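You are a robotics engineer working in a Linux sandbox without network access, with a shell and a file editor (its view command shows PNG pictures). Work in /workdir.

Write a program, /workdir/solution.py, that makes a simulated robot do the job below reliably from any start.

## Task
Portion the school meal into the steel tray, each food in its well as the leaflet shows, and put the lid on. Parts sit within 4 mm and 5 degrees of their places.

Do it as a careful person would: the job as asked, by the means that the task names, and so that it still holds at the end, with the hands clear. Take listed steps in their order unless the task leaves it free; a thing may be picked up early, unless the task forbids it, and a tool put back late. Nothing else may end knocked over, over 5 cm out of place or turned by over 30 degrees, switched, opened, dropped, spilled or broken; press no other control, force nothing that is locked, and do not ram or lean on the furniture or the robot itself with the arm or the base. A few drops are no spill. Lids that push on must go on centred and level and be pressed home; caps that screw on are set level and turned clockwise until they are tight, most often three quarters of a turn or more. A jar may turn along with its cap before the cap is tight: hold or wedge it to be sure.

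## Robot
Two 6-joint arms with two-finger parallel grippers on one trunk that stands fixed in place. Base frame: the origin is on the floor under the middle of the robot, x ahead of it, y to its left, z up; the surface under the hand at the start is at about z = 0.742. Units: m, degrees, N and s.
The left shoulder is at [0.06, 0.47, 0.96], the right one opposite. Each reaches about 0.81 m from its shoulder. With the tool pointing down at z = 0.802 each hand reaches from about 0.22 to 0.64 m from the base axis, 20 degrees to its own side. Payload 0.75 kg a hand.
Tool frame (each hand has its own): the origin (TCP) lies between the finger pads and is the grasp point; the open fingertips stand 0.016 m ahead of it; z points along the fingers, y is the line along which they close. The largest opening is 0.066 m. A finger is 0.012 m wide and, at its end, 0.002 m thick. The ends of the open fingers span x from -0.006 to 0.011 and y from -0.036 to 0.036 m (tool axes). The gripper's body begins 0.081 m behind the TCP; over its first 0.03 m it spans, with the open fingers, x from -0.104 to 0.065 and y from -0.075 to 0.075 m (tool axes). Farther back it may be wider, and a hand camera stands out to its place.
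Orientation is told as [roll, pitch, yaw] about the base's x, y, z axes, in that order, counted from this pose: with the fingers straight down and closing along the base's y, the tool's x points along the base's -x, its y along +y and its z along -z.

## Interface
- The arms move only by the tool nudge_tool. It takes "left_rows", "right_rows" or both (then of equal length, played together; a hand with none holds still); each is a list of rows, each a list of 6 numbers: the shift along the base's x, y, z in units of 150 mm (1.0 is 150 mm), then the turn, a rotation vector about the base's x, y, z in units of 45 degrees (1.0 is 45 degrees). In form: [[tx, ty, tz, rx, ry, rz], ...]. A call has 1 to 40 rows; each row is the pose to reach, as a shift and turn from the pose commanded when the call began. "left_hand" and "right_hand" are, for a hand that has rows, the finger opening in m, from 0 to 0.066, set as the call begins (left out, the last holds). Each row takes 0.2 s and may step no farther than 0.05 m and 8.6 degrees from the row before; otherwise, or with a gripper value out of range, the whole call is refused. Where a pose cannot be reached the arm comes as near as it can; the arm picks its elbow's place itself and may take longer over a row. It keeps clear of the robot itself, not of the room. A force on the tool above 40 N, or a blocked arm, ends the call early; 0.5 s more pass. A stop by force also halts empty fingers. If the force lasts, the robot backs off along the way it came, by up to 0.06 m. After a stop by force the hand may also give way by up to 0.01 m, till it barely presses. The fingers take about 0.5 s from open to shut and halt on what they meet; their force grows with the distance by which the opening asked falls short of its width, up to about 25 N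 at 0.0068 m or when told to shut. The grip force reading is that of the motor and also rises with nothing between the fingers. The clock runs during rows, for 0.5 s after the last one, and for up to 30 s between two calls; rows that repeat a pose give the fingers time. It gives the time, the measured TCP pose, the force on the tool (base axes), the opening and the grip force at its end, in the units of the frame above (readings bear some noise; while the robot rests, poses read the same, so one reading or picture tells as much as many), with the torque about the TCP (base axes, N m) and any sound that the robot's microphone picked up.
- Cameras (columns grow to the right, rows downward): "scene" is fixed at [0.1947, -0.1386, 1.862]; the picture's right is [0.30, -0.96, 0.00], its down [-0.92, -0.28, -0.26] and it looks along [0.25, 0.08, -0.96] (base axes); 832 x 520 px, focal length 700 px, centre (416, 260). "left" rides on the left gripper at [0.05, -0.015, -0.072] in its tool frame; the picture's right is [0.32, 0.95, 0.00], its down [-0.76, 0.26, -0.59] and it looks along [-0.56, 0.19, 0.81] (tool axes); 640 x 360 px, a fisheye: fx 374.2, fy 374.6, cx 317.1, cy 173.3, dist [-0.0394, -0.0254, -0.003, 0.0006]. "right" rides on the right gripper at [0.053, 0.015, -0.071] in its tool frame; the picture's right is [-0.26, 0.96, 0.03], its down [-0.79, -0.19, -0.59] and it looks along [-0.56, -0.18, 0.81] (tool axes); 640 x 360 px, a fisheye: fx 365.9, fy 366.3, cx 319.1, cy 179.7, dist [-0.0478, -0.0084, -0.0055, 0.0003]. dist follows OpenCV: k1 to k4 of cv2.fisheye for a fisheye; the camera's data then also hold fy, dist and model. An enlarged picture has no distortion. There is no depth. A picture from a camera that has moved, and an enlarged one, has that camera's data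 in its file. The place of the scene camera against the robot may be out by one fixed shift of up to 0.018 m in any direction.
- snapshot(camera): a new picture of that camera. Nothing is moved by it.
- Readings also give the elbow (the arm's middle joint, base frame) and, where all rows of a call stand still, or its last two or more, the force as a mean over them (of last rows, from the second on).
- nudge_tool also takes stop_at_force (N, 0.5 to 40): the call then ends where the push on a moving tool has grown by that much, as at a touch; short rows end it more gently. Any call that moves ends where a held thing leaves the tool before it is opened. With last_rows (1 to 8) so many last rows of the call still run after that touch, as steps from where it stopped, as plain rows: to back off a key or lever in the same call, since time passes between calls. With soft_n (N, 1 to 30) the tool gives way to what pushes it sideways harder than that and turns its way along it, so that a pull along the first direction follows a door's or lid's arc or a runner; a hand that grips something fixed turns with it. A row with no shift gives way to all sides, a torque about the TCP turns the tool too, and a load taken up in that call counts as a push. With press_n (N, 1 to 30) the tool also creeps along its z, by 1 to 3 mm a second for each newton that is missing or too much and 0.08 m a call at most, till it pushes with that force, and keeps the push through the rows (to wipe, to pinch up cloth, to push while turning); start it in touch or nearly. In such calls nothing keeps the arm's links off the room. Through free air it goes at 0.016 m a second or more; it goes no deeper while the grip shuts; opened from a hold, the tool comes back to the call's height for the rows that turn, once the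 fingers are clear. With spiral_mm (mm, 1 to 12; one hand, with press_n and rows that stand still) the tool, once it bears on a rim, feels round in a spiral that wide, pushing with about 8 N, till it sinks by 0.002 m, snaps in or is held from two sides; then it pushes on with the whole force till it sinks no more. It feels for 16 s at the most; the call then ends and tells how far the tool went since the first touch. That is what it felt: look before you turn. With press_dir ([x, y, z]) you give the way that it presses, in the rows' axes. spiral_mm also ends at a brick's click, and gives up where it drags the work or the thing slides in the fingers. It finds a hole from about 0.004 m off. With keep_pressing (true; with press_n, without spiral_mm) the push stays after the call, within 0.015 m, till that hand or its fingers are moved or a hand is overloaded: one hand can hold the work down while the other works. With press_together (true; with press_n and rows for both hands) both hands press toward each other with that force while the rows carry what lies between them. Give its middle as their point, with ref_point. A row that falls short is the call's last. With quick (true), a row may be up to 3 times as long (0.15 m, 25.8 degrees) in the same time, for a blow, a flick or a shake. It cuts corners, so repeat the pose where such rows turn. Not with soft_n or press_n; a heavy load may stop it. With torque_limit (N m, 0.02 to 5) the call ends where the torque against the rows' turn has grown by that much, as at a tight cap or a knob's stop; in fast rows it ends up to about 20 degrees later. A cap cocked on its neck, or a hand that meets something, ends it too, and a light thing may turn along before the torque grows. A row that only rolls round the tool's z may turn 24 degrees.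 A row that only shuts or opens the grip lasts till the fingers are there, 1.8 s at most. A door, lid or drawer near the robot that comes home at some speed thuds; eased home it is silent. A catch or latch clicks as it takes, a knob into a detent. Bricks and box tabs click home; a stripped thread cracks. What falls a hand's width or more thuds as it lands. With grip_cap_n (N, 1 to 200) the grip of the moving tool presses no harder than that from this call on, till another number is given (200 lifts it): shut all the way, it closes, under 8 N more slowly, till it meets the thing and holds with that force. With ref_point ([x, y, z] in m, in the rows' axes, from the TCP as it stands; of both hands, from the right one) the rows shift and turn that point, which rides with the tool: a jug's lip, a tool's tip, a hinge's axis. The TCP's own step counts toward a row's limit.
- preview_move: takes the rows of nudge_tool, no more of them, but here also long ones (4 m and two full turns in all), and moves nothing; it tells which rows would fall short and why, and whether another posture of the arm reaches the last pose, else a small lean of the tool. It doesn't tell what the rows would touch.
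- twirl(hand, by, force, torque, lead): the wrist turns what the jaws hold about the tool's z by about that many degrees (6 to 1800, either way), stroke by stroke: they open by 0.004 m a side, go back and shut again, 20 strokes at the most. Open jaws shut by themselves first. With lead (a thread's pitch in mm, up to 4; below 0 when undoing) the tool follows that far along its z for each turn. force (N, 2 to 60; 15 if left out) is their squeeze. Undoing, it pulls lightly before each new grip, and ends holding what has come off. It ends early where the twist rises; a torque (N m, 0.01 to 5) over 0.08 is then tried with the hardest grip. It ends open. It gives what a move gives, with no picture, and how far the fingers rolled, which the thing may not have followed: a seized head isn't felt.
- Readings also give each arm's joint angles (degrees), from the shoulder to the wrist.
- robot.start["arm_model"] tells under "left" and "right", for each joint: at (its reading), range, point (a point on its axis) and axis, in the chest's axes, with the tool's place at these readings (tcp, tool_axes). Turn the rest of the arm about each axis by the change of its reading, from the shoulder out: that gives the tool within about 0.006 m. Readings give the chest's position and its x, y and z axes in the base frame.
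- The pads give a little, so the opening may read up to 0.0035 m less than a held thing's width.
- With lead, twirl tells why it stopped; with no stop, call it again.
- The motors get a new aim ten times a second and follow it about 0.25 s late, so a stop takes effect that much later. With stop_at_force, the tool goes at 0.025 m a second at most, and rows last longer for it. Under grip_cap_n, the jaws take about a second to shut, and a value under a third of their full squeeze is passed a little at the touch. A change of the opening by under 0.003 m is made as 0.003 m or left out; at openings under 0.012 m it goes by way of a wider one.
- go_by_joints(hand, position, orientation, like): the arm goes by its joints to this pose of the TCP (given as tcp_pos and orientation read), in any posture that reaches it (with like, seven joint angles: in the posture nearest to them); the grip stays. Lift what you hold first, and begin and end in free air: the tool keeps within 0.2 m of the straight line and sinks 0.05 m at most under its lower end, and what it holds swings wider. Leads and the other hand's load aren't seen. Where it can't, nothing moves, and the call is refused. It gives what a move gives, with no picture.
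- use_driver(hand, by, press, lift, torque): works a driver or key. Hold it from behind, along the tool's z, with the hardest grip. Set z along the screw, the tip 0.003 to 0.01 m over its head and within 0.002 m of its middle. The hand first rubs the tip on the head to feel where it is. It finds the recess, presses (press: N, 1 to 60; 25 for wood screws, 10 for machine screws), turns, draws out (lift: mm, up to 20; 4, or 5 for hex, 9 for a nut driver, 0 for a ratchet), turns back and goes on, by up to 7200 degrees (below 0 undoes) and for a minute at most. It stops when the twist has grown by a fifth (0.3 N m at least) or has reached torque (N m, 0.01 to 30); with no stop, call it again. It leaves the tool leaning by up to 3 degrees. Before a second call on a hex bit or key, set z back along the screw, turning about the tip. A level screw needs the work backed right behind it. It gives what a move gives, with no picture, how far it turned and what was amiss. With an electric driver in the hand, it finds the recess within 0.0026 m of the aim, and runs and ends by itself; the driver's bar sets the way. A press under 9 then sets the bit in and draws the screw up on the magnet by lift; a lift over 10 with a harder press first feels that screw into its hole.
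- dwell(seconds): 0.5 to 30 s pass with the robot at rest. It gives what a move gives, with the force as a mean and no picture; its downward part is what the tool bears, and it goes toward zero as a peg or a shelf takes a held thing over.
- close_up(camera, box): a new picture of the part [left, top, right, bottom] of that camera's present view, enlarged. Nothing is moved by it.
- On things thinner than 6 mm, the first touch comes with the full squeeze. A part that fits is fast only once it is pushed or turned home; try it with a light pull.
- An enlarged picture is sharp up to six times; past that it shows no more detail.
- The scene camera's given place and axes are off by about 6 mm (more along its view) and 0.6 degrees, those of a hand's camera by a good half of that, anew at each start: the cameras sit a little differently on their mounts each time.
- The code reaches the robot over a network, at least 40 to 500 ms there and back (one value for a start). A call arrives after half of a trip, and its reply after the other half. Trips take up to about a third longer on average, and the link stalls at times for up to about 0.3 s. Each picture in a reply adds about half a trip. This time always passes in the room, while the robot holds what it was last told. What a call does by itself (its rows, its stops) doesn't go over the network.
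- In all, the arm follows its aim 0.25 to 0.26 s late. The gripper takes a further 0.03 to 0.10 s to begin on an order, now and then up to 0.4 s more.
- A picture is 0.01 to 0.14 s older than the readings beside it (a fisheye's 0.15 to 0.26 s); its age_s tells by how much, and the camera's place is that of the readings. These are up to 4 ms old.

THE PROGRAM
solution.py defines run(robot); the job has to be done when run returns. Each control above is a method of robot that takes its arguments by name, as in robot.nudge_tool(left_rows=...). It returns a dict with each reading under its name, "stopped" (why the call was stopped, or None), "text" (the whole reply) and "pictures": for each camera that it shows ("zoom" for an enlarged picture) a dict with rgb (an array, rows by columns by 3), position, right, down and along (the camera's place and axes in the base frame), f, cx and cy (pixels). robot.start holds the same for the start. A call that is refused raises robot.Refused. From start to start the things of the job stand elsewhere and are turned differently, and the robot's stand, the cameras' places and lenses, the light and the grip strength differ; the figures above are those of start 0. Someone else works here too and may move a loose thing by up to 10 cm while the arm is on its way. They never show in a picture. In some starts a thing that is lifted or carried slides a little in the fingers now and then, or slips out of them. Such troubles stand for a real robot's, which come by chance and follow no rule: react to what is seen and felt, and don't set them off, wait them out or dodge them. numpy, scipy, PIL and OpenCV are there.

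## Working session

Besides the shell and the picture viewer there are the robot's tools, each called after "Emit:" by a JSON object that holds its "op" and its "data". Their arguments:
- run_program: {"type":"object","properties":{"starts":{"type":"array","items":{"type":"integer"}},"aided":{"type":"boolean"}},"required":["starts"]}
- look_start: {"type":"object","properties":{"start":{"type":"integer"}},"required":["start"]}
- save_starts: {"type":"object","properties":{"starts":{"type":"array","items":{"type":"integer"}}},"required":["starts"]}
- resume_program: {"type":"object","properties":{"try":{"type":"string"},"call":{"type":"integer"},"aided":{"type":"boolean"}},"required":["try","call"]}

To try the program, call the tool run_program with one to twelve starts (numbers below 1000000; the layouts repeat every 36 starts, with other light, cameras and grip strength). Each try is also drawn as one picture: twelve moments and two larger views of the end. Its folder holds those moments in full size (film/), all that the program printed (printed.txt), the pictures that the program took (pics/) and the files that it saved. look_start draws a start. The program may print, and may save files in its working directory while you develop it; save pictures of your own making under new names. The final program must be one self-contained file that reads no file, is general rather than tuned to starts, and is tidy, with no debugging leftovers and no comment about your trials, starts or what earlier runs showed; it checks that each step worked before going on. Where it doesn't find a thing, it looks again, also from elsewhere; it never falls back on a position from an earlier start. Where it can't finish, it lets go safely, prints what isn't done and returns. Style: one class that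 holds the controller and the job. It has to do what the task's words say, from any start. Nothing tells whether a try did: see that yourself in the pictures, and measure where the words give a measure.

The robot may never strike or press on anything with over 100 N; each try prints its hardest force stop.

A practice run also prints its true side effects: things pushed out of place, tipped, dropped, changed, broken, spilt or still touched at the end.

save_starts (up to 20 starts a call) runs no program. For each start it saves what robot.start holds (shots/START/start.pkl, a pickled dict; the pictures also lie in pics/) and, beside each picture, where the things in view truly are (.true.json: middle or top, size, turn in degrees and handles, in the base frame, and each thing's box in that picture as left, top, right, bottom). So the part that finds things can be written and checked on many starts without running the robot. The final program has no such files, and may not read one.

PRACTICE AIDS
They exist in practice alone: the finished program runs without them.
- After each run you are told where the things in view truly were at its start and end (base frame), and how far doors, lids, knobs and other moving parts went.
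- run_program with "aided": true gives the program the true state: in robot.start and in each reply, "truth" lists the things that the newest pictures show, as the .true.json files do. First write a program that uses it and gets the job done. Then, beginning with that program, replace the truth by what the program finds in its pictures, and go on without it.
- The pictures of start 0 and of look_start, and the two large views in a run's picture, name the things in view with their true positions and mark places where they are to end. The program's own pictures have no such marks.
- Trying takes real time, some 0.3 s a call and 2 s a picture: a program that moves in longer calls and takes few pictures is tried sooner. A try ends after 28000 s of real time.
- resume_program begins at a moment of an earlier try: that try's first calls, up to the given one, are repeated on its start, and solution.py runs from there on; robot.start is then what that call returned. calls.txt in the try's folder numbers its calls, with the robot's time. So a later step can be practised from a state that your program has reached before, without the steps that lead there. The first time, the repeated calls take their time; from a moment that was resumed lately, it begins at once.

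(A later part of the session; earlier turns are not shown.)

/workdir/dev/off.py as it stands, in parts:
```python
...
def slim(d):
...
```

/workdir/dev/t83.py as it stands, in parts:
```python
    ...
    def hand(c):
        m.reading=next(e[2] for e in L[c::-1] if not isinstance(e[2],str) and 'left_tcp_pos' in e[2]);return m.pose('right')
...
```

Emit:
{"op": "resume_program", "data": {"try": "045_start540", "call": 973, "aided": true}}

```text
start 540: the program ran to its end; ended at 2753 s after 31 calls; force stops 0; side effects: wj cover is still touched; picture: runs/065_start540/film.png
truly, at the start (base frame, m): school meal tray middle [0.436, -0.109, 0.765], turned -79.0 degrees; rice round middle [0.406, 0.309, 0.765], turned -38.0 degrees; rice round middle [0.41, 0.203, 0.765], turned 122.0 degrees; rice round middle [0.399, 0.138, 0.765], turned -16.0 degrees; tempeh block middle [0.484, 0.287, 0.755], turned 138.0 degrees; tempeh block middle [0.478, 0.216, 0.755], turned -167.0 degrees; fried drumstick middle [0.582, 0.239, 0.762], turned -34.0 degrees; corn cob piece middle [0.483, 0.148, 0.764], turned 17.0 degrees; watermelon piece middle [0.571, 0.16, 0.758], turned -85.0 degrees; school meal tray lid middle [0.431, -0.378, 0.797], turned 15.0 degrees; serving pan middle [0.49, 0.214, 0.754], turned -95.0 degrees; lid stand middle [0.429, -0.365, 0.769], turned -100.0 degrees
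truly, at the end (base frame, m): school meal tray middle [0.38, -0.101, 0.765], turned -88.0 degrees; school meal tray lid middle [0.382, -0.1, 0.805], turned 92.0 degrees; lid stand middle [0.428, -0.366, 0.769], turned -101.0 degrees; leaflet middle [0.762, -0.149, 0.886], turned -99.0 degrees; serving pan middle [0.489, 0.219, 0.754], turned -96.0 degrees
0 ('tray', [379.0, -95.0, 765.0], -90.0, 0) (' lid', [381.0, -80.0, 823.0], 89.0, 21) None
974 ('tray', [379.0, -95.0, 765.0], -90.0, 0) (' lid', [379.0, -88.0, 825.0], 90.0, 20) ([446, -162, 844], [-1.4, 0.7, 0.2])
976 ('tray', [379.0, -95.0, 765.0], -90.0, 0) (' lid', [379.0, -88.0, 822.0], 89.0, 19) ([446, -163, 844], [1.5, 1.2, -1.9])
977 ('tray', [379.0, -95.0, 765.0], -90.0, 0) (' lid', [379.0, -90.0, 811.0], 89.0, 12) ([446, -163, 844], [1.3, 1.0, -1.4])
1 ('tray', [379.0, -95.0, 765.0], -90.0, 0) (' lid', [379.0, -91.0, 810.0], 89.0, 12) ([446, -165, 842], [7.4, 2.2, -6.3])
3 ('tray', [379.0, -95.0, 765.0], -90.0, 0) (' lid', [378.0, -92.0, 809.0], 89.0, 11) ([445, -166, 839], [6.6, 2.3, -5.6])
5 ('tray', [380.0, -101.0, 765.0], -88.0, 0) (' lid', [382.0, -100.0, 809.0], 92.0, 11) ([444, -169, 836], [6.8, 0.8, -6.0])
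7 ('tray', [380.0, -101.0, 765.0], -88.0, 0) (' lid', [382.0, -100.0, 808.0], 92.0, 10) ([444, -172, 835], [6.8, 1.3, -4.8])
9 ('tray', [380.0, -101.0, 765.0], -88.0, 0) (' lid', [382.0, -100.0, 807.0], 92.0, 10) ([444, -174, 832], [7.5, 1.8, -5.8])
11 ('tray', [380.0, -101.0, 765.0], -88.0, 0) (' lid', [382.0, -100.0, 806.0], 92.0, 10) ([443, -176, 831], [7.6, 1.9, -5.1])
13 ('tray', [380.0, -101.0, 765.0], -88.0, 0) (' lid', [382.0, -100.0, 806.0], 92.0, 9) ([443, -177, 829], [8.1, 1.2, -5.0])
15 ('tray', [380.0, -101.0, 765.0], -88.0, 0) (' lid', [382.0, -100.0, 805.0], 92.0, 9) ([443, -178, 829], [-2.9, -1.2, -0.4])
```

```bash
cd /workdir
cat > dev/t115.py <<'E'
"""t115.py 'code': writes solution.py for experiments at 045_start540@973"""
import sys,textwrap
head=open('/workdir/v/replay540.py').read().split('\n')[0]
open('/workdir/solution.py','w').write(head+'''
import numpy as np
from scipy.spatial.transform import Rotation as R
C={i:kw for i,n,kw in C}
def run(robot):
    def peek(tag,r=None):
        T={t['name']:t for t in robot.snapshot(camera='scene')['truth']}
        t,l=T['school meal tray'],T['school meal tray lid']
        print(tag,'T',*[round(1e3*x) for x in t['centre'][:2]],round(t['yaw']),'L',*[round(1e3*(a-b)) for a,b in zip(l['centre'],t['centre'])],round(l['yaw']-t['yaw']+90)%180-90,l['tilt'])
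    def move(tag,d,rot=(0,0,0),n=1,**kw):
        r=robot.nudge_tool(right_rows=[(np.r_[np.array(d)/150,np.array(rot)/45]*(k+1)/n).tolist() for k in range(n)],**kw)
        if tag is not None:peek(tag,r)
    def call(i):peek(i,robot.nudge_tool(**C[i]))
    def split(i,n=2,upto=99):
        last=np.zeros(6);rows=np.array(C[i]['right_rows'])[:upto]
        for k in range(n-1,len(rows),n):
            rr=[np.r_[x[:3]-last[:3],(R.from_rotvec(x[3:]*45,degrees=True)*R.from_rotvec(last[3:]*45,degrees=True).inv()).as_rotvec(degrees=True)/45].tolist() for x in rows[k-n+1:k+1]]
            last=rows[k];peek(k,robot.nudge_tool(right_rows=rr))
'''+textwrap.indent(sys.argv[1],'    ')+'\n')
E
python dev/t115.py 'call(974)
for k in range(5):move("b",(0,-2,0))
call(976);call(977);split(978)'; sed -n 636,655p runs/060_start819/calls.txt
```

```text
636 1799.6 s nudge_tool
637 1799.9 s close_up
638 1801.8 s nudge_tool
639 1802.1 s close_up
640 1803.8 s nudge_tool
641 1805.3 s nudge_tool
642 1807.9 s nudge_tool
643 1810.6 s nudge_tool
644 1812.1 s nudge_tool
645 1813.8 s nudge_tool
646 1817.2 s nudge_tool
647 1819.9 s nudge_tool
648 1823.1 s nudge_tool
649 1823.3 s close_up
650 1825.0 s nudge_tool
651 1832.8 s nudge_tool
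652 1838.3 s nudge_tool
653 1840.3 s go_by_joints
654 1843.4 s nudge_tool
655 1848.4 s nudge_tool
```

Emit:
{"op": "resume_program", "data": {"try": "045_start540", "call": 973, "aided": true}}

```text
start 540: the program ran to its end; ended at 2757 s after 32 calls; force stops 0; side effects: wj cover is still touched; picture: runs/066_start540/film.png
truly, at the start (base frame, m): school meal tray middle [0.436, -0.109, 0.765], turned -79.0 degrees; rice round middle [0.406, 0.309, 0.765], turned -38.0 degrees; rice round middle [0.41, 0.203, 0.765], turned 122.0 degrees; rice round middle [0.399, 0.138, 0.765], turned -16.0 degrees; tempeh block middle [0.484, 0.287, 0.755], turned 138.0 degrees; tempeh block middle [0.478, 0.216, 0.755], turned -167.0 degrees; fried drumstick middle [0.582, 0.239, 0.762], turned -34.0 degrees; corn cob piece middle [0.483, 0.148, 0.764], turned 17.0 degrees; watermelon piece middle [0.571, 0.16, 0.758], turned -85.0 degrees; school meal tray lid middle [0.431, -0.378, 0.797], turned 15.0 degrees; serving pan middle [0.49, 0.214, 0.754], turned -95.0 degrees; lid stand middle [0.429, -0.365, 0.769], turned -100.0 degrees
truly, at the end (base frame, m): school meal tray middle [0.378, -0.1, 0.765], turned -90.0 degrees; school meal tray lid middle [0.38, -0.1, 0.804], turned 90.0 degrees; lid stand middle [0.428, -0.366, 0.769], turned -101.0 degrees; leaflet middle [0.762, -0.149, 0.886], turned -99.0 degrees; serving pan middle [0.489, 0.219, 0.754], turned -96.0 degrees
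974 T 379 -95 -90 L 0 7 60 0 20
b T 379 -96 -90 L 0 8 60 0 20
b T 379 -96 -90 L 0 7 60 -1 20
b T 379 -97 -91 L 0 7 60 0 20
b T 379 -97 -91 L 0 6 59 0 20
b T 379 -99 -91 L -1 6 59 0 20
976 T 379 -99 -91 L -1 5 55 0 17
977 T 379 -99 -91 L -1 3 44 0 11
1 T 378 -100 -90 L 1 1 44 0 11
3 T 378 -100 -90 L 1 1 44 0 11
5 T 378 -100 -90 L 2 1 42 0 10
7 T 378 -100 -90 L 2 1 42 0 10
9 T 378 -100 -90 L 2 0 41 0 9
11 T 378 -100 -90 L 2 0 40 0 9
13 T 378 -100 -90 L 2 0 39 0 8
15 T 378 -100 -90 L 2 0 39 0 8
```

```bash
cd /workdir && python dev/t115.py 'call(974)
call(976);call(977)
for j in range(3):
    for k in range(4):move("b",(0,-2,0))
    move("f",(0,8,0),n=3)'
```

```text
(no output)
```

Emit:
{"op": "resume_program", "data": {"try": "045_start540", "call": 973, "aided": true}}

```text
start 540: the program ran to its end; ended at 2760 s after 36 calls; force stops 0; side effects: wj cover is still touched; picture: runs/067_start540/film.png
truly, at the start (base frame, m): school meal tray middle [0.436, -0.109, 0.765], turned -79.0 degrees; rice round middle [0.406, 0.309, 0.765], turned -38.0 degrees; rice round middle [0.41, 0.203, 0.765], turned 122.0 degrees; rice round middle [0.399, 0.138, 0.765], turned -16.0 degrees; tempeh block middle [0.484, 0.287, 0.755], turned 138.0 degrees; tempeh block middle [0.478, 0.216, 0.755], turned -167.0 degrees; fried drumstick middle [0.582, 0.239, 0.762], turned -34.0 degrees; corn cob piece middle [0.483, 0.148, 0.764], turned 17.0 degrees; watermelon piece middle [0.571, 0.16, 0.758], turned -85.0 degrees; school meal tray lid middle [0.431, -0.378, 0.797], turned 15.0 degrees; serving pan middle [0.49, 0.214, 0.754], turned -95.0 degrees; lid stand middle [0.429, -0.365, 0.769], turned -100.0 degrees
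truly, at the end (base frame, m): school meal tray middle [0.379, -0.096, 0.765], turned -90.0 degrees; rice round middle [0.383, -0.14, 0.764], turned 79.0 degrees; rice round middle [0.477, -0.138, 0.764], turned 40.0 degrees; rice round middle [0.432, -0.138, 0.764], turned -151.0 degrees; watermelon piece middle [0.298, -0.137, 0.757], turned -89.0 degrees; school meal tray lid middle [0.377, -0.087, 0.808], turned 88.0 degrees; lid stand middle [0.428, -0.366, 0.769], turned -101.0 degrees; leaflet middle [0.762, -0.149, 0.886], turned -99.0 degrees; serving pan middle [0.489, 0.219, 0.754], turned -96.0 degrees
974 T 379 -95 -90 L 0 7 60 -1 20
976 T 379 -95 -90 L 0 7 57 -1 19
977 T 379 -95 -90 L 0 5 46 -1 12
b T 379 -95 -90 L 0 5 46 -1 12
b T 379 -95 -90 L 0 4 45 -1 12
b T 379 -95 -90 L 0 4 44 -1 11
b T 379 -95 -90 L 0 4 44 -1 11
f T 379 -96 -90 L 0 6 44 -1 11
b T 379 -96 -90 L 0 6 44 -1 11
b T 379 -96 -90 L 0 6 44 -1 11
b T 379 -96 -90 L -1 6 44 -1 11
b T 379 -96 -90 L -1 5 43 -2 11
f T 379 -96 -90 L -2 8 43 -2 11
b T 379 -96 -90 L -2 8 43 -2 11
b T 379 -96 -90 L -2 8 43 -2 11
b T 379 -96 -90 L -2 8 43 -2 11
b T 379 -96 -90 L -2 8 43 -2 11
f T 379 -96 -90 L -2 9 43 -2 11
```

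```bash
cd /workdir && python dev/t115.py 'call(974)
call(976);call(977)
split(978,1,9)
for j in range(2):
    move("f",(0,14,4),n=3)
    for k in range(5):move("b",(0,-3.5,-1))'
```

```text
(no output)
```

Emit:
{"op": "resume_program", "data": {"try": "045_start540", "call": 973, "aided": true}}

```text
start 540: the program ran to its end; ended at 2770 s after 48 calls; force stops 0; side effects: wj cover is still touched; wj cover does not stay where it was left; picture: runs/068_start540/film.png
truly, at the start (base frame, m): school meal tray middle [0.436, -0.109, 0.765], turned -79.0 degrees; rice round middle [0.406, 0.309, 0.765], turned -38.0 degrees; rice round middle [0.41, 0.203, 0.765], turned 122.0 degrees; rice round middle [0.399, 0.138, 0.765], turned -16.0 degrees; tempeh block middle [0.484, 0.287, 0.755], turned 138.0 degrees; tempeh block middle [0.478, 0.216, 0.755], turned -167.0 degrees; fried drumstick middle [0.582, 0.239, 0.762], turned -34.0 degrees; corn cob piece middle [0.483, 0.148, 0.764], turned 17.0 degrees; watermelon piece middle [0.571, 0.16, 0.758], turned -85.0 degrees; school meal tray lid middle [0.431, -0.378, 0.797], turned 15.0 degrees; serving pan middle [0.49, 0.214, 0.754], turned -95.0 degrees; lid stand middle [0.429, -0.365, 0.769], turned -100.0 degrees
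truly, at the end (base frame, m): school meal tray middle [0.381, -0.104, 0.765], turned -86.0 degrees; rice round middle [0.381, -0.139, 0.764], turned 77.0 degrees; rice round middle [0.476, -0.139, 0.764], turned 38.0 degrees; rice round middle [0.431, -0.139, 0.764], turned -153.0 degrees; watermelon piece middle [0.301, -0.161, 0.757], turned -63.0 degrees; school meal tray lid middle [0.375, -0.072, 0.799], turned 89.0 degrees; lid stand middle [0.428, -0.366, 0.769], turned -101.0 degrees; leaflet middle [0.762, -0.149, 0.886], turned -99.0 degrees; serving pan middle [0.489, 0.219, 0.754], turned -96.0 degrees
974 T 379 -95 -90 L 0 7 60 0 20
976 T 379 -95 -90 L 0 7 57 -1 19
977 T 379 -95 -90 L 0 5 46 -1 12
0 T 379 -95 -90 L 0 5 45 -1 12
1 T 379 -95 -90 L 0 4 45 -1 12
2 T 379 -95 -90 L -1 4 44 -1 11
3 T 381 -104 -86 L -1 9 45 -4 11
4 T 381 -104 -86 L -1 9 45 -4 11
5 T 381 -104 -86 L -1 9 45 -4 11
6 T 381 -104 -86 L -1 9 44 -4 10
7 T 381 -104 -86 L -1 10 43 -4 10
8 T 381 -104 -86 L -1 10 43 -5 10
f T 381 -104 -86 L -4 23 41 -5 11
b T 381 -104 -86 L -4 23 41 -5 11
b T 381 -104 -86 L -4 24 40 -5 11
b T 381 -104 -86 L -4 24 40 -5 10
b T 381 -104 -86 L -4 24 39 -5 10
b T 381 -104 -86 L -4 24 38 -5 9
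f T 381 -104 -86 L -6 32 36 -5 10
b T 381 -104 -86 L -6 32 36 -5 10
b T 381 -104 -86 L -6 33 36 -5 10
b T 381 -104 -86 L -6 33 36 -5 9
b T 381 -104 -86 L -6 32 35 -5 8
b T 381 -104 -86 L -6 32 34 -5 8
```

```bash
cd /workdir
cat dev/t98.py; cd dev; python t98.py 2>&1 | cut -c1-200 | tail -70
```

```text
"""mean shift of the foods against the tray during the lid's stages"""
from off import *
for d in sorted(sum([glob.glob('runs/%s*'%a) for a in sys.argv[1:]],[])):
    S={}
    for l in open(d+'/say.txt'):
        p=l.split()
        if p[1] in('under','hooked','low','rim','out','home') or p[1]=='down' and 'tray' in l:S[p[1]]=int(p[0]),l
    if len(S)<7:continue
    L=slim(d)['log']
    def state(i):
        r=L[i][2]['truth'];t=[x for x in r if x['name']==NAMES['tray']]
        return (np.array(t[0]['centre']) if t else None),[(x['name'],np.array(x['centre'])) for x in r if x['name'] in [NAMES[k] for k in COLOUR] and t and norm(np.subtract(x['centre'],t[0]['centre']))<.15]
    def mv(a,b):
        (ta,fa),(tb,fb)=state(S[a][0]),state(S[b][0])
        if not fa or not fb:return '-'
        D=[min((q-p-(tb-ta) for m,q in fb if m==n),key=norm,default=np.ones(3)) for n,p in fa];D=1e3*np.array([x for x in D if norm(x)<.015])
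        return '%2.0f:%.1f/%.1f'%(1e3*norm(tb-ta),norm(D.mean(0)),norm(D-D.mean(0),axis=1).max())
    u=S['under'][1];import re
    print(d[5:].replace('start','').ljust(8),'LS'[int(np.abs(eval(re.findall(r'\[[^\]]*\]',u)[0])).max()>.13)],u.split('[')[-1][:2],*[mv(a,b) for a,b in (('down','hooked'),('hooked','low'),('low','out'),('out','home'),('down','home'))],sep=' | ')
```

```bash
cd /workdir/dev; python t98.py 039 040 042 043 044 045 050 051 052 2>&1 | cut -c1-200 | tail -70
```

```text
039_290  | S | 20 |  0:0.4/0.6 |  0:0.2/0.9 |  0:0.1/0.9 |  7:0.5/1.2 |  7:0.8/0.8
039_295  | L | 20 |  1:1.0/1.6 |  0:0.0/0.0 | 17:0.5/5.5 | 32:1.3/5.4 | 14:1.5/11.6
039_297  | L | 20 |  4:0.6/0.9 |  0:0.0/0.0 | 18:0.5/3.9 | 36:0.6/1.6 | 16:0.5/4.9
039_302  | S | 20 |  5:0.3/1.2 |  0:0.0/0.0 | 15:0.1/1.1 | 28:0.2/3.0 |  9:0.6/3.7
039_305  | L | 30 |  5:0.6/0.6 |  0:0.0/0.0 |  0:0.0/0.0 |  3:0.4/1.8 |  7:0.5/1.4
039_314  | L | 28 |  5:0.1/0.9 |  0:0.3/0.8 |  0:0.0/0.0 | 17:0.4/2.6 | 11:0.5/2.5
040_301  | S | 20 |  2:0.7/1.4 |  0:0.3/0.8 |  0:0.0/0.0 |  0:0.1/0.9 |  2:1.1/1.4
040_303  | S | 20 |  4:0.3/0.9 |  0:0.1/0.9 |  0:0.0/0.0 |  0:0.0/0.0 |  4:0.2/0.9
040_316  | S | 20 |  1:0.5/0.9 |  0:0.0/0.0 |  0:0.0/0.0 |  0:0.0/0.0 |  1:0.5/0.9
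040_318  | L | 28 |  1:0.8/0.8 |  1:1.0/0.9 |  0:0.0/0.0 |  0:0.1/0.9 |  0:0.5/1.3
042_12   | L | 28 |  0:0.0/0.0 |  0:0.0/0.0 |  0:0.0/0.0 |  0:0.0/0.0 |  0:0.0/0.0
042_27   | S | 28 |  4:0.1/1.3 |  1:1.0/0.0 |  1:1.0/0.0 |  8:0.8/1.0 | 12:1.0/2.0
042_299  | S | 20 |  0:0.0/0.0 |  0:0.0/0.0 |  0:0.0/0.0 |  4:0.9/1.3 |  4:0.9/1.3
042_35   | L | 30 |  5:0.5/1.4 |  0:0.0/0.0 |  0:0.0/0.0 |  6:0.2/1.1 | 11:0.3/2.1
042_400  | S | 28 |  3:0.7/1.4 |  0:0.0/0.0 |  0:0.0/0.0 |  3:0.8/1.3 |  4:0.3/1.8
043_2    | S | 20 |  2:0.7/0.9 |  0:0.0/0.0 |  0:0.1/0.9 |  0:0.2/0.9 |  2:0.8/0.8
043_507  | S | 30 |  1:0.3/0.9 |  0:0.0/0.0 |  0:0.0/0.0 |  0:0.4/0.6 |  1:0.2/0.9
043_510  | S | 20 |  2:0.2/1.3 |  0:0.0/0.0 | 20:0.3/2.0 |  0:0.0/0.0 | 22:0.5/1.5
043_512  | S | 28 |  0:0.0/0.0 |  0:0.1/0.9 |  0:0.0/0.0 |  0:0.1/0.9 |  0:0.0/0.0
043_514  | S | 28 |  4:0.3/0.9 |  0:0.0/0.0 |  0:0.0/0.0 |  0:0.0/0.0 |  4:0.3/0.9
043_522  | L | 20 |  4:0.9/0.7 |  1:0.9/0.9 |  1:0.9/0.9 |  1:0.9/0.9 |  3:0.9/0.9
044_523  | S | 20 |  3:0.8/1.3 |  0:0.1/0.9 | 20:1.1/1.1 |  0:0.2/1.2 | 23:0.0/1.0
044_524  | L | 28 |  2:0.9/1.3 |  0:0.1/0.9 |  0:0.1/0.9 |  4:0.3/1.3 |  6:1.0/2.0
044_526  | L | 20 |  3:0.6/1.6 |  0:0.0/0.0 | 17:0.7/5.8 |  0:0.1/0.9 | 20:1.3/7.0
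044_527  | S | 28 |  7:1.1/1.1 |  0:0.1/0.9 |  0:0.0/0.0 |  1:1.0/0.8 |  8:0.5/1.0
044_528  | S | 20 |  4:0.1/1.0 |  0:0.1/0.9 |  0:0.0/0.0 |  0:0.1/0.9 |  4:0.1/1.0
045_535  | L | 28 |  1:0.5/1.4 |  0:0.3/1.0 |  0:0.0/0.0 |  0:0.0/0.0 |  1:0.4/1.6
045_536  | L | 30 |  0:0.9/0.9 |  1:1.0/0.0 |  1:1.0/0.0 |  0:0.0/0.0 |  0:0.9/0.9
045_537  | L | 20 |  1:0.4/1.1 |  0:0.2/0.9 |  0:0.1/0.9 |  0:0.1/0.9 |  1:0.1/1.0
045_538  | L | 20 |  0:0.3/0.9 |  0:0.0/0.0 |  0:0.0/0.0 |  0:0.0/0.0 |  0:0.3/0.9
045_540  | L | 30 |  0:0.0/0.0 |  9:5.9/19.2 |  0:0.0/0.0 |  1:0.9/0.9 |  8:5.0/18.4
045_545  | L | 20 |  0:0.6/1.0 |  0:0.1/0.9 |  0:0.0/0.0 |  0:0.4/1.1 |  0:0.6/0.8
050_576  | L | 30 |  8:0.9/0.9 |  1:1.0/1.0 |  0:0.0/0.0 |  1:0.9/0.9 |  8:1.0/2.2
050_577  | L | 20 |  2:0.3/2.0 |  0:0.1/0.9 |  0:0.0/0.0 |  0:0.1/0.9 |  2:0.3/2.0
050_581  | L | 30 |  3:0.5/1.1 |  0:0.0/0.0 |  0:0.0/0.0 |  0:0.5/0.5 |  3:0.7/0.7
050_597  | S | 30 |  5:1.1/0.8 |  0:0.0/0.0 |  0:0.0/0.0 |  1:1.0/1.1 |  6:0.4/1.2
050_601  | S | 30 |  4:0.7/1.0 |  0:0.0/0.0 |  0:0.0/0.0 |  1:0.9/0.9 |  4:0.4/1.1
050_605  | L | 20 |  3:0.0/0.0 |  0:0.0/0.0 |  0:0.0/0.0 |  0:0.0/0.0 |  3:0.0/0.0
051_577  | L | 28 |  3:0.4/1.8 |  0:0.0/0.0 |  0:0.0/0.0 |  0:0.3/0.9 |  3:0.3/1.8
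051_581  | L | 20 |  2:0.4/0.6 |  0:0.0/0.0 |  0:0.1/0.9 |  0:0.1/0.9 |  2:0.4/0.6
051_612  | L | 30 |  2:0.2/1.4 |  1:1.2/0.9 |  0:0.0/0.0 |  0:0.4/1.0 |  3:1.4/1.9
051_620  | S | 28 |  2:0.5/1.1 |  0:0.0/0.0 |  1:1.0/0.0 |  1:1.0/0.0 |  2:0.5/1.1
051_631  | S | 20 | 10:0.4/1.4 |  0:0.0/0.0 |  0:0.0/0.0 |  0:0.1/0.9 | 10:0.5/1.0
051_646  | S | 28 |  9:0.4/1.6 |  0:0.0/0.0 |  0:0.0/0.0 |  0:0.0/0.0 |  9:0.4/1.6
052_612  | L | 30 |  0:0.4/0.6 |  0:0.0/0.0 |  0:0.0/0.0 |  5:0.3/1.5 |  5:0.6/1.3
052_620  | S | 28 |  2:0.6/1.2 |  0:0.0/0.0 |  0:0.0/0.0 |  0:0.1/0.9 |  2:0.6/1.3
052_649  | S | 20 |  8:0.4/1.3 |  0:0.0/0.0 | 16:0.9/3.1 |  0:0.0/0.0 | 25:0.6/2.6
052_657  | L | 20 |  6:0.5/1.2 |  0:0.0/0.0 | 17:0.7/6.3 |  0:0.0/0.0 | 23:0.6/6.9
052_666  | L | 20 |  8:0.9/2.1 |  0:0.0/0.0 |  0:0.0/0.0 |  1:0.9/0.9 |  7:0.4/2.1
052_675  | S | 20 |  9:0.7/1.0 |  0:0.0/0.0 | 18:0.6/1.0 |  0:0.0/0.0 | 27:0.4/1.1
```

```bash
cd /workdir; cat s.sh; grep -n "under\|hooked" runs/051_start612/say.txt | cut -c1-200; cat > dev/t116.py <<'E'
"""tray/lid/food truth per call, printed where it changes: t116.py run first last"""
from off import *
L=slim(sys.argv[1])['log'];last=None
for i in range(int(sys.argv[2]),min(int(sys.argv[3]),len(L))):
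    r=L[i][2].get('truth') if isinstance(L[i][2],dict) else None
    if not r or L[i][0]!='close_up':
        if L[i][0]=='nudge_tool' and 'right_rows' in L[i][1]:print('  ',i,len(L[i][1]['right_rows']),(np.array(L[i][1]['right_rows'][-1])*np.repeat([150,45],3)).round(0))
        continue
    s=' '.join('%s %s %d/%d'%(x['name'][:4] if 'school' not in x['name'] else x['name'][-4:],[round(1e3*c) for c in x['centre']],x['yaw'],x['tilt']) for x in r if x['name'][:4] in('scho','corn','wate'))
    print(i,L[i][1]['camera'],s if s!=last else '=');last=s
E
cd dev; n=$(grep " hooked" ../runs/051_start612/say.txt | cut -d' ' -f1); python t116.py runs/051_start612 $((n-22)) $((n+8))
```

```text
#!/bin/sh
# compact view of say.txt: s.sh run from to [pattern]
awk -v a=$2 -v b=$3 '$1>=a&&$1<=b' /workdir/runs/$1/say.txt | grep -E "${4:-.}" | sed -E 's/, / /g; s/-?0\.0\b/0/g; s/\.0\b//g; s/ +see//; s/ 0 0 0\]/]/g' | cut -c1-170
325:1036 under 83.8311 27.4545 None [-0.1, 0.1088] 15 0 False [42, 20] [30, 19, 21]
327:1040 under 83.8311 5.0909 5.0909 [-0.1, 0.1088] 15 0 False [42, 20] [30, 19, 21]
335:1060 hooked [-0.4, 6.1, 75.6, 20.0, 0.0, 0.0] tray [-1.0, -2.0, 0.0, 0.0, 0.0, -0.4]
   1038 4 [ 3. -3.  2. -0. -1. -0.]
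   1039 4 [0. 0. 0. 0. 0. 0.]
1040 right tray [403, -66, 765] -103/0 corn [331, 4, 763] -72/0 wate [315, -89, 757] -102/0  lid [431, -378, 797] 15/0
1041 scene =
   1042 12 [ 55.  33. -23.   0.  -0.  -0.]
   1043 20 [ -3.   3.  77.  13. -18.   0.]
   1044 7 [0. 0. 0. 0. 0. 0.]
   1045 3 [0. 0. 0. 0. 0. 0.]
   1046 11 [ 0. -2. 38. -1.  0. -0.]
1047 scene tray [403, -66, 765] -103/0 corn [331, 4, 763] -72/0 wate [315, -89, 757] -102/0  lid [434, -369, 858] 14/24
1048 scene =
   1049 31 [ 94. 324. -23.   3.   4.  60.]
1050 scene tray [403, -66, 765] -103/0 corn [331, 4, 763] -72/0 wate [315, -89, 757] -102/0  lid [406, -55, 842] 77/23
   1051 4 [-2.  1. -5.  0. -0. -0.]
   1052 4 [ 0.  1.  1.  1.  0. -0.]
   1053 4 [ 0.  0.  0.  0.  0. -0.]
1054 scene tray [403, -66, 765] -103/0 corn [331, 4, 763] -72/0 wate [315, -89, 757] -102/0  lid [407, -51, 843] 77/21
   1055 4 [-0. -0.  0. -1. -0.  0.]
   1056 4 [ 0.  0.  1.  1.  0. -0.]
   1057 9 [  0.   0. -24.  -0.  -0.   0.]
1058 scene tray [403, -66, 765] -103/0 corn [331, 4, 763] -72/0 wate [315, -89, 757] -102/0  lid [407, -50, 822] 77/21
   1059 9 [ -4. -16.   0.   0.   0.   0.]
1060 scene tray [402, -68, 765] -103/0 corn [331, 2, 763] -72/0 wate [314, -90, 757] -103/0  lid [403, -62, 825] 77/20
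   1061 3 [0. 0. 0. 0. 0. 0.]
   1062 3 [0. 0. 0. 0. 0. 0.]
   1063 16 [ -2. -12. -12. -13.  -6.   1.]
1064 scene tray [402, -69, 765] -103/0 corn [331, 3, 763] -73/0 wate [314, -90, 757] -102/0  lid [403, -69, 805] 77/9
   1065 10 [ -5. -24.  -0.  -0.   0.   0.]
1066 scene tray [402, -69, 765] -103/0 corn [331, 3, 763] -73/0 wate [314, -90, 757] -102/0  lid [404, -71, 789] 77/0
   1067 12 [ -6. -27.  -1.  -6.  -1.  -0.]
```

```bash
cd /workdir/dev; python t116.py runs/051_start612 1067 1250 | grep -v "^  " | grep -v "=$" | cut -c1-170; python t116.py runs/051_start612 980 1038 | grep -v "^  " | grep -v "=$" | cut -c1-170; python score.py 051 | head -12 | cut -c1-200
```

```text
1068 scene tray [402, -69, 765] -103/0 corn [331, 3, 763] -73/0 wate [314, -90, 757] -102/0  lid [404, -71, 789] 77/0
1120 scene tray [402, -69, 765] -103/0 corn [331, 4, 763] -73/0 wate [314, -89, 757] -102/0  lid [404, -70, 789] 77/0
981 scene tray [402, -68, 765] -102/0 corn [330, 2, 763] -71/0 wate [314, -90, 815] -102/0  lid [431, -378, 797] 15/0
994 right tray [403, -66, 765] -103/0 corn [331, 4, 763] -72/0 wate [315, -89, 757] -102/0  lid [431, -378, 797] 15/0Traceback (most recent call last):
  File "/workdir/dev/score.py", line 21, in <module>
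    for n,kw,r in slim(d)['log']:
                  ~~~~^^^
  File "/workdir/dev/off.py", line 67, in slim
    D=pickle.load(open(d+'/log.pkl','rb'))
                  ~~~~^^^^^^^^^^^^^^^^^^^
FileNotFoundError: [Errno 2] No such file or directory: '051/log.pkl'
```

```bash
cd /workdir/dev; python score.py runs/051_start612 runs/052_start612 runs/045_start540 | cut -c1-220
```

```text
051_start612 r1.5 r0.5 r2.2 c5.6 t2.8/0 t0.8/1 m2.6/1 d1.5/1 l2.2/0
052_start612 r2.0 r3.4 r0.9 c0.9 t1.5/2 t1.7/0 m1.2/0 d1.9/2 l1.4/0
045_start540 r9.3 r4.8 r5.5 c8.2 t11.6/5 t8.9/4 m10.5/18 d3.7/2 l2.0/0
rice 9 [-2.2  2.1  0. ] [2.1 2.1 0. ]
corn 3 [0.5 4.6 0. ] [1.2 3.2 0. ]
tempeh 5 [ 0.7  2.9 -1. ] [1.6 2.7 1.8]
melon 2 [-0.5  1.7  0.5] [0.3 0.9 0.5]
drumstick 3 [0.3 1.1 0.3] [1.  2.1 1.7]
```

```bash
cd /workdir && python dev/t115.py 'peek(0)
for o in (0.02,0.066):move(o,(0,0,0),n=3,right_hand=o)'
```

```text
(no output)
```

Emit:
{"op": "resume_program", "data": {"try": "060_start819", "call": 643, "aided": true}}

```text
start 819: the program ran to its end; ended at 1815 s after 5 calls; force stops 0; side effects: wj cover is still touched; picture: runs/069_start819/film.png
truly, at the start (base frame, m): school meal tray middle [0.529, -0.293, 0.768], turned 138.0 degrees; rice round middle [0.416, 0.17, 0.767], turned -166.0 degrees; rice round middle [0.399, 0.114, 0.767], turned 76.0 degrees; rice round middle [0.415, 0.025, 0.767], turned -172.0 degrees; tempeh block middle [0.489, 0.212, 0.757], turned -161.0 degrees; tempeh block middle [0.482, 0.129, 0.757], turned 134.0 degrees; fried drumstick middle [0.59, 0.098, 0.764], turned 105.0 degrees; corn cob piece middle [0.532, 0.064, 0.766], turned -62.0 degrees; watermelon piece middle [0.573, 0.207, 0.761],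 turned -99.0 degrees; school meal tray lid middle [0.559, -0.555, 0.8], turned -13.0 degrees; serving pan middle [0.508, 0.128, 0.755], turned -78.0 degrees
truly, at the end (base frame, m): school meal tray middle [0.457, -0.256, 0.768], turned 130.0 degrees; rice round middle [0.355, -0.285, 0.767], turned -115.0 degrees; rice round middle [0.391, -0.255, 0.767], turned 165.0 degrees; watermelon piece middle [0.494, -0.171, 0.76], turned 130.0 degrees; school meal tray lid middle [0.459, -0.261, 0.815], turned -51.0 degrees; lid stand middle [0.572, -0.539, 0.772], turned -102.0 degrees; serving pan middle [0.51, 0.13, 0.755], turned -79.0 degrees
0 T 457 -256 130 L 4 -7 62 -1 21
0.02 T 457 -256 130 L 4 -7 58 -1 19
0.066 T 457 -256 130 L 2 -5 47 -1 13
```

```bash
cd /workdir
python - <<'E'
s=open('/workdir/dev/t115.py').read()
s=s.replace("    def call(i)","""    Z=R.from_euler('xyz',robot.start['right_orientation'],degrees=True).apply([0,0,-1]);H=Z*[1,1,0]/np.hypot(*Z[:2]);A=np.cross([0,0,1],H)
    def call(i)""")
open('/workdir/dev/t115.py','w').write(s)
E
python dev/t115.py 'O=np.array([-.64,.77,0]);print(Z.round(2))
for o in (0.02,0.066):move(None,(0,0,0),n=3,right_hand=o)
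move("d",3*O+[0,0,-3])
for k in range(6):move(k,2*O+[0,0,-2],2*A,n=2)'
```

```text
(no output)
```

Emit:
{"op": "resume_program", "data": {"try": "060_start819", "call": 643, "aided": true}}

```text
start 819: the program ran to its end; ended at 1824 s after 16 calls; force stops 0; side effects: wj cover is still touched; picture: runs/070_start819/film.png
truly, at the start (base frame, m): school meal tray middle [0.529, -0.293, 0.768], turned 138.0 degrees; rice round middle [0.416, 0.17, 0.767], turned -166.0 degrees; rice round middle [0.399, 0.114, 0.767], turned 76.0 degrees; rice round middle [0.415, 0.025, 0.767], turned -172.0 degrees; tempeh block middle [0.489, 0.212, 0.757], turned -161.0 degrees; tempeh block middle [0.482, 0.129, 0.757], turned 134.0 degrees; fried drumstick middle [0.59, 0.098, 0.764], turned 105.0 degrees; corn cob piece middle [0.532, 0.064, 0.766], turned -62.0 degrees; watermelon piece middle [0.573, 0.207, 0.761], turned -99.0 degrees; school meal tray lid middle [0.559, -0.555, 0.8], turned -13.0 degrees; serving pan middle [0.508, 0.128, 0.755], turned -78.0 degrees
truly, at the end (base frame, m): school meal tray middle [0.457, -0.253, 0.768], turned 131.0 degrees; rice round middle [0.357, -0.284, 0.767], turned -116.0 degrees; rice round middle [0.392, -0.255, 0.767], turned 163.0 degrees; school meal tray lid middle [0.452, -0.257, 0.807], turned -49.0 degrees; lid stand middle [0.572, -0.539, 0.772], turned -102.0 degrees; serving pan middle [0.51, 0.13, 0.755], turned -79.0 degrees
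[ 0.65 -0.71 -0.29]
d T 457 -256 130 L 2 -5 47 -1 13
0 T 457 -256 130 L 2 -4 45 -1 12
1 T 457 -256 130 L 2 -4 42 -1 10
2 T 457 -253 131 L -3 -4 44 0 10
3 T 457 -253 131 L -4 -4 42 0 9
4 T 457 -253 131 L -4 -4 41 0 8
5 T 457 -253 131 L -5 -4 39 0 7
```

```bash
cd /workdir && python dev/t115.py 'O=np.array([-.64,.77,0])
move(None,2.5*O)
for o in np.linspace(0.016,0.066,5):move("o",2.5*O,n=3,right_hand=o)
move(None,[0,0,-3])
for k in range(6):move(k,.5*O+[0,0,-2],2*A,n=2)'
```

```text
(no output)
```

Emit:
{"op": "resume_program", "data": {"try": "060_start819", "call": 643, "aided": true}}

```text
start 819: the program ran to its end; ended at 1832 s after 24 calls; force stops 0; side effects: wj cover is still touched; picture: runs/071_start819/film.png
truly, at the start (base frame, m): school meal tray middle [0.529, -0.293, 0.768], turned 138.0 degrees; rice round middle [0.416, 0.17, 0.767], turned -166.0 degrees; rice round middle [0.399, 0.114, 0.767], turned 76.0 degrees; rice round middle [0.415, 0.025, 0.767], turned -172.0 degrees; tempeh block middle [0.489, 0.212, 0.757], turned -161.0 degrees; tempeh block middle [0.482, 0.129, 0.757], turned 134.0 degrees; fried drumstick middle [0.59, 0.098, 0.764], turned 105.0 degrees; corn cob piece middle [0.532, 0.064, 0.766], turned -62.0 degrees; watermelon piece middle [0.573, 0.207, 0.761], turned -99.0 degrees; school meal tray lid middle [0.559, -0.555, 0.8], turned -13.0 degrees; serving pan middle [0.508, 0.128, 0.755], turned -78.0 degrees
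truly, at the end (base frame, m): school meal tray middle [0.45, -0.248, 0.768], turned 134.0 degrees; rice round middle [0.355, -0.282, 0.767], turned -116.0 degrees; rice round middle [0.39, -0.254, 0.767], turned 166.0 degrees; watermelon piece middle [0.477, -0.158, 0.76], turned 144.0 degrees; school meal tray lid middle [0.445, -0.252, 0.809], turned -46.0 degrees; serving pan middle [0.51, 0.13, 0.755], turned -79.0 degrees; lid stand middle [0.572, -0.539, 0.772], turned -102.0 degrees
o T 457 -256 129 L 4 -6 59 0 20
o T 457 -256 129 L 3 -6 56 0 18
o T 457 -256 129 L 3 -6 53 0 16
o T 457 -256 129 L 3 -5 50 0 15
o T 457 -256 129 L 3 -4 47 -1 13
0 T 457 -256 129 L 2 -4 43 -1 11
1 T 450 -248 134 L -4 -5 43 0 10
2 T 450 -248 134 L -4 -4 43 0 9
3 T 450 -248 134 L -5 -4 42 0 9
4 T 450 -248 134 L -5 -4 41 0 8
5 T 450 -248 134 L -5 -4 41 0 8
```

```bash
cd /workdir
python dev/t115.py 'O=np.array([-.64,.77,0])
for k in range(5):move("u",[0,0,2.5]+2*O,n=2)
for k in range(2):move("b",2.5*O,n=2)
move("d",[0,0,-12],n=3)
for o in (0.02,0.066):move(o,(0,0,0),n=3,right_hand=o)
move(None,3*O+[0,0,-3])
for k in range(4):move(k,2*O+[0,0,-2],2*A,n=2)'
```

```text
(no output)
```

Emit:
{"op": "resume_program", "data": {"try": "060_start819", "call": 643, "aided": true}}

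```text
start 819: the program ran to its end; ended at 1834 s after 29 calls; force stops 0; side effects: wj cover is still touched; picture: runs/072_start819/film.png
truly, at the start (base frame, m): school meal tray middle [0.529, -0.293, 0.768], turned 138.0 degrees; rice round middle [0.416, 0.17, 0.767], turned -166.0 degrees; rice round middle [0.399, 0.114, 0.767], turned 76.0 degrees; rice round middle [0.415, 0.025, 0.767], turned -172.0 degrees; tempeh block middle [0.489, 0.212, 0.757], turned -161.0 degrees; tempeh block middle [0.482, 0.129, 0.757], turned 134.0 degrees; fried drumstick middle [0.59, 0.098, 0.764], turned 105.0 degrees; corn cob piece middle [0.532, 0.064, 0.766], turned -62.0 degrees; watermelon piece middle [0.573, 0.207, 0.761], turned -99.0 degrees; school meal tray lid middle [0.559, -0.555, 0.8], turned -13.0 degrees; serving pan middle [0.508, 0.128, 0.755], turned -78.0 degrees
truly, at the end (base frame, m): school meal tray middle [0.447, -0.246, 0.768], turned 129.0 degrees; rice round middle [0.345, -0.274, 0.767], turned -116.0 degrees; rice round middle [0.381, -0.245, 0.767], turned 163.0 degrees; watermelon piece middle [0.485, -0.162, 0.76], turned 132.0 degrees; school meal tray lid middle [0.445, -0.247, 0.809], turned -51.0 degrees; serving pan middle [0.51, 0.13, 0.755], turned -79.0 degrees; lid stand middle [0.572, -0.539, 0.772], turned -102.0 degrees
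u T 457 -256 130 L 4 -7 62 -1 21
u T 456 -255 129 L 3 -7 62 0 21
u T 455 -254 129 L 3 -8 62 0 21
u T 454 -253 129 L 3 -7 64 0 22
u T 451 -251 129 L 3 -7 65 0 22
b T 449 -250 129 L 4 -7 65 0 22
b T 448 -248 129 L 3 -7 66 0 22
d T 447 -247 129 L 4 -6 63 0 22
0.02 T 447 -247 129 L 4 -6 60 -1 20
0.066 T 447 -247 129 L 2 -4 49 -1 14
0 T 447 -247 129 L 2 -2 44 -1 11
1 T 447 -246 129 L -1 -2 43 0 11
2 T 447 -246 129 L -2 -1 42 0 10
3 T 447 -246 129 L -2 -1 41 0 9
```

```bash
cd /workdir
python dev/t115.py 'O=np.array([-.64,.77,0])
for o in (0.02,0.066):move(None,(0,0,0),n=3,right_hand=o)
for k in range(3):
    move("d",4*O+[0,0,-17]);move("u",[0,0,17])
for k in range(6):move(k,[0,0,-3],n=3)'
```

```text
(no output)
```

Emit:
{"op": "resume_program", "data": {"try": "060_start819", "call": 643, "aided": true}}

```text
start 819: the program ran to its end; ended at 1832 s after 26 calls; force stops 0; side effects: wj cover is still touched; picture: runs/073_start819/film.png
truly, at the start (base frame, m): school meal tray middle [0.529, -0.293, 0.768], turned 138.0 degrees; rice round middle [0.416, 0.17, 0.767], turned -166.0 degrees; rice round middle [0.399, 0.114, 0.767], turned 76.0 degrees; rice round middle [0.415, 0.025, 0.767], turned -172.0 degrees; tempeh block middle [0.489, 0.212, 0.757], turned -161.0 degrees; tempeh block middle [0.482, 0.129, 0.757], turned 134.0 degrees; fried drumstick middle [0.59, 0.098, 0.764], turned 105.0 degrees; corn cob piece middle [0.532, 0.064, 0.766], turned -62.0 degrees; watermelon piece middle [0.573, 0.207, 0.761], turned -99.0 degrees; school meal tray lid middle [0.559, -0.555, 0.8], turned -13.0 degrees; serving pan middle [0.508, 0.128, 0.755], turned -78.0 degrees
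truly, at the end (base frame, m): school meal tray middle [0.457, -0.254, 0.768], turned 131.0 degrees; rice round middle [0.357, -0.283, 0.767], turned -116.0 degrees; rice round middle [0.392, -0.255, 0.767], turned 163.0 degrees; watermelon piece middle [0.492, -0.169, 0.76], turned 135.0 degrees; school meal tray lid middle [0.454, -0.257, 0.81], turned -49.0 degrees; lid stand middle [0.572, -0.539, 0.772], turned -102.0 degrees; serving pan middle [0.51, 0.13, 0.755], turned -79.0 degrees
d T 457 -256 130 L 1 -4 41 -1 10
u T 457 -256 130 L 2 -4 46 -1 12
d T 457 -256 130 L 1 -3 41 -1 10
u T 457 -254 131 L -3 -4 46 0 11
d T 457 -254 131 L -3 -3 42 0 9
u T 457 -254 131 L -3 -4 45 0 11
0 T 457 -254 131 L -3 -4 45 0 11
1 T 457 -254 131 L -3 -3 45 0 10
2 T 457 -254 131 L -3 -3 45 0 10
3 T 457 -254 131 L -3 -3 45 0 10
4 T 457 -254 131 L -3 -3 44 0 10
5 T 457 -254 131 L -3 -3 42 0 9
```

```bash
cd /workdir && python dev/t115.py 'call(974)
move(None,(0,-5,0),n=2)
move(None,(0,0,0),n=3,right_hand=0.034)
call(978)
for k in range(4):
    for o in (0.066,0.034):move(o,(0,0,0),n=3,right_hand=o)'
```

```text
(no output)
```

Emit:
{"op": "resume_program", "data": {"try": "045_start540", "call": 973, "aided": true}}

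```text
start 540: the program ran to its end; ended at 2754 s after 22 calls; force stops 0; side effects: the hand isn't clear of wj cover; picture: runs/074_start540/film.png
truly, at the start (base frame, m): school meal tray middle [0.436, -0.109, 0.765], turned -79.0 degrees; rice round middle [0.406, 0.309, 0.765], turned -38.0 degrees; rice round middle [0.41, 0.203, 0.765], turned 122.0 degrees; rice round middle [0.399, 0.138, 0.765], turned -16.0 degrees; tempeh block middle [0.484, 0.287, 0.755], turned 138.0 degrees; tempeh block middle [0.478, 0.216, 0.755], turned -167.0 degrees; fried drumstick middle [0.582, 0.239, 0.762], turned -34.0 degrees; corn cob piece middle [0.483, 0.148, 0.764], turned 17.0 degrees; watermelon piece middle [0.571, 0.16, 0.758], turned -85.0 degrees; school meal tray lid middle [0.431, -0.378, 0.797], turned 15.0 degrees; serving pan middle [0.49, 0.214, 0.754], turned -95.0 degrees; lid stand middle [0.429, -0.365, 0.769], turned -100.0 degrees
truly, at the end (base frame, m): school meal tray middle [0.378, -0.098, 0.765], turned -90.0 degrees; rice round middle [0.381, -0.14, 0.764], turned 77.0 degrees; rice round middle [0.475, -0.139, 0.764], turned 39.0 degrees; rice round middle [0.43, -0.139, 0.764], turned -153.0 degrees; watermelon piece middle [0.297, -0.141, 0.757], turned -88.0 degrees; school meal tray lid middle [0.376, -0.071, 0.791], turned 91.0 degrees; lid stand middle [0.428, -0.366, 0.769], turned -101.0 degrees; leaflet middle [0.762, -0.149, 0.886], turned -99.0 degrees; serving pan middle [0.489, 0.219, 0.754], turned -96.0 degrees
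974 T 379 -95 -90 L 0 7 60 0 20
978 T 378 -98 -90 L 2 2 48 0 13
0.066 T 378 -98 -90 L 2 0 40 0 9
0.034 T 378 -98 -90 L 0 8 46 0 13
0.066 T 378 -98 -90 L 0 7 38 1 8
0.034 T 378 -98 -90 L -2 16 43 0 12
0.066 T 378 -98 -90 L -1 15 35 1 7
0.034 T 378 -98 -90 L -2 27 26 1 1
0.066 T 378 -98 -90 L -2 27 26 1 1
0.034 T 378 -98 -90 L -2 27 26 1 1
```

```bash
cd /workdir; python dev/t115.py 'O=np.array([-.64,.77,0])
move("h",(0,0,0),n=3,right_hand=0.034)
move(None,3*O+[0,0,-3])
for k in range(3):move(k,4*O+[0,0,-4],4*A,n=4)
move("w",(0,0,0),n=3,right_hand=0.066)
move("r",24*O,n=7)
move("r",30*O,n=7)'
```

```text
(no output)
```

Emit:
{"op": "resume_program", "data": {"try": "060_start819", "call": 643, "aided": true}}

```text
start 819: the program ran to its end; ended at 1826 s after 15 calls; force stops 0; side effects: none; picture: runs/075_start819/film.png
truly, at the start (base frame, m): school meal tray middle [0.529, -0.293, 0.768], turned 138.0 degrees; rice round middle [0.416, 0.17, 0.767], turned -166.0 degrees; rice round middle [0.399, 0.114, 0.767], turned 76.0 degrees; rice round middle [0.415, 0.025, 0.767], turned -172.0 degrees; tempeh block middle [0.489, 0.212, 0.757], turned -161.0 degrees; tempeh block middle [0.482, 0.129, 0.757], turned 134.0 degrees; fried drumstick middle [0.59, 0.098, 0.764], turned 105.0 degrees; corn cob piece middle [0.532, 0.064, 0.766], turned -62.0 degrees; watermelon piece middle [0.573, 0.207, 0.761], turned -99.0 degrees; school meal tray lid middle [0.559, -0.555, 0.8], turned -13.0 degrees; serving pan middle [0.508, 0.128, 0.755], turned -78.0 degrees
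truly, at the end (base frame, m): school meal tray middle [0.457, -0.254, 0.768], turned 130.0 degrees; school meal tray lid middle [0.456, -0.261, 0.797], turned -49.0 degrees; serving pan middle [0.51, 0.13, 0.755], turned -79.0 degrees; lid stand middle [0.572, -0.539, 0.772], turned -102.0 degrees
h T 457 -256 130 L 3 -6 55 -1 17
0 T 457 -256 130 L 3 -5 50 -1 14
1 T 457 -254 130 L 0 -6 49 1 14
2 T 457 -254 130 L 0 -6 46 1 12
w T 457 -254 130 L -1 -5 38 1 7
r T 457 -254 130 L -1 -7 29 1 2
r T 457 -254 130 L -1 -7 29 1 2
```

```bash
cd /workdir; python dev/t115.py 'O=np.array([-.64,.77,0])
for o in (0.02,0.066):move(None,(0,0,0),n=3,right_hand=o)
robot.close_up(camera="right",box=[0,0,640,360])
for k in range(10):move(k,3*O+[0,0,1.2],n=2)
robot.close_up(camera="right",box=[0,0,640,360])'
```

```text
(no output)
```

Emit:
{"op": "resume_program", "data": {"try": "060_start819", "call": 643, "aided": true}}

```text
start 819: the program ran to its end; ended at 1830 s after 24 calls; force stops 0; side effects: wj cover is still touched; picture: runs/076_start819/film.png
truly, at the start (base frame, m): school meal tray middle [0.529, -0.293, 0.768], turned 138.0 degrees; rice round middle [0.416, 0.17, 0.767], turned -166.0 degrees; rice round middle [0.399, 0.114, 0.767], turned 76.0 degrees; rice round middle [0.415, 0.025, 0.767], turned -172.0 degrees; tempeh block middle [0.489, 0.212, 0.757], turned -161.0 degrees; tempeh block middle [0.482, 0.129, 0.757], turned 134.0 degrees; fried drumstick middle [0.59, 0.098, 0.764], turned 105.0 degrees; corn cob piece middle [0.532, 0.064, 0.766], turned -62.0 degrees; watermelon piece middle [0.573, 0.207, 0.761], turned -99.0 degrees; school meal tray lid middle [0.559, -0.555, 0.8], turned -13.0 degrees; serving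 pan middle [0.508, 0.128, 0.755], turned -78.0 degrees
truly, at the end (base frame, m): school meal tray middle [0.457, -0.253, 0.768], turned 131.0 degrees; rice round middle [0.428, -0.226, 0.767], turned -172.0 degrees; rice round middle [0.356, -0.283, 0.767], turned -116.0 degrees; rice round middle [0.392, -0.254, 0.767], turned 164.0 degrees; watermelon piece middle [0.491, -0.169, 0.76], turned 135.0 degrees; school meal tray lid middle [0.455, -0.259, 0.82], turned -49.0 degrees; serving pan middle [0.51, 0.13, 0.755], turned -79.0 degrees; lid stand middle [0.572, -0.539, 0.772], turned -102.0 degrees
0 T 457 -256 130 L 2 -5 47 -1 13
1 T 457 -256 130 L 2 -5 48 -1 13
2 T 457 -256 130 L 2 -4 48 -1 13
3 T 457 -253 131 L -2 -5 50 0 13
4 T 457 -253 131 L -2 -5 50 0 13
5 T 457 -253 131 L -2 -5 51 0 14
6 T 457 -253 131 L -2 -6 51 0 14
7 T 457 -253 131 L -2 -6 51 0 14
8 T 457 -253 131 L -2 -6 51 0 14
9 T 457 -253 131 L -2 -6 52 0 14
```

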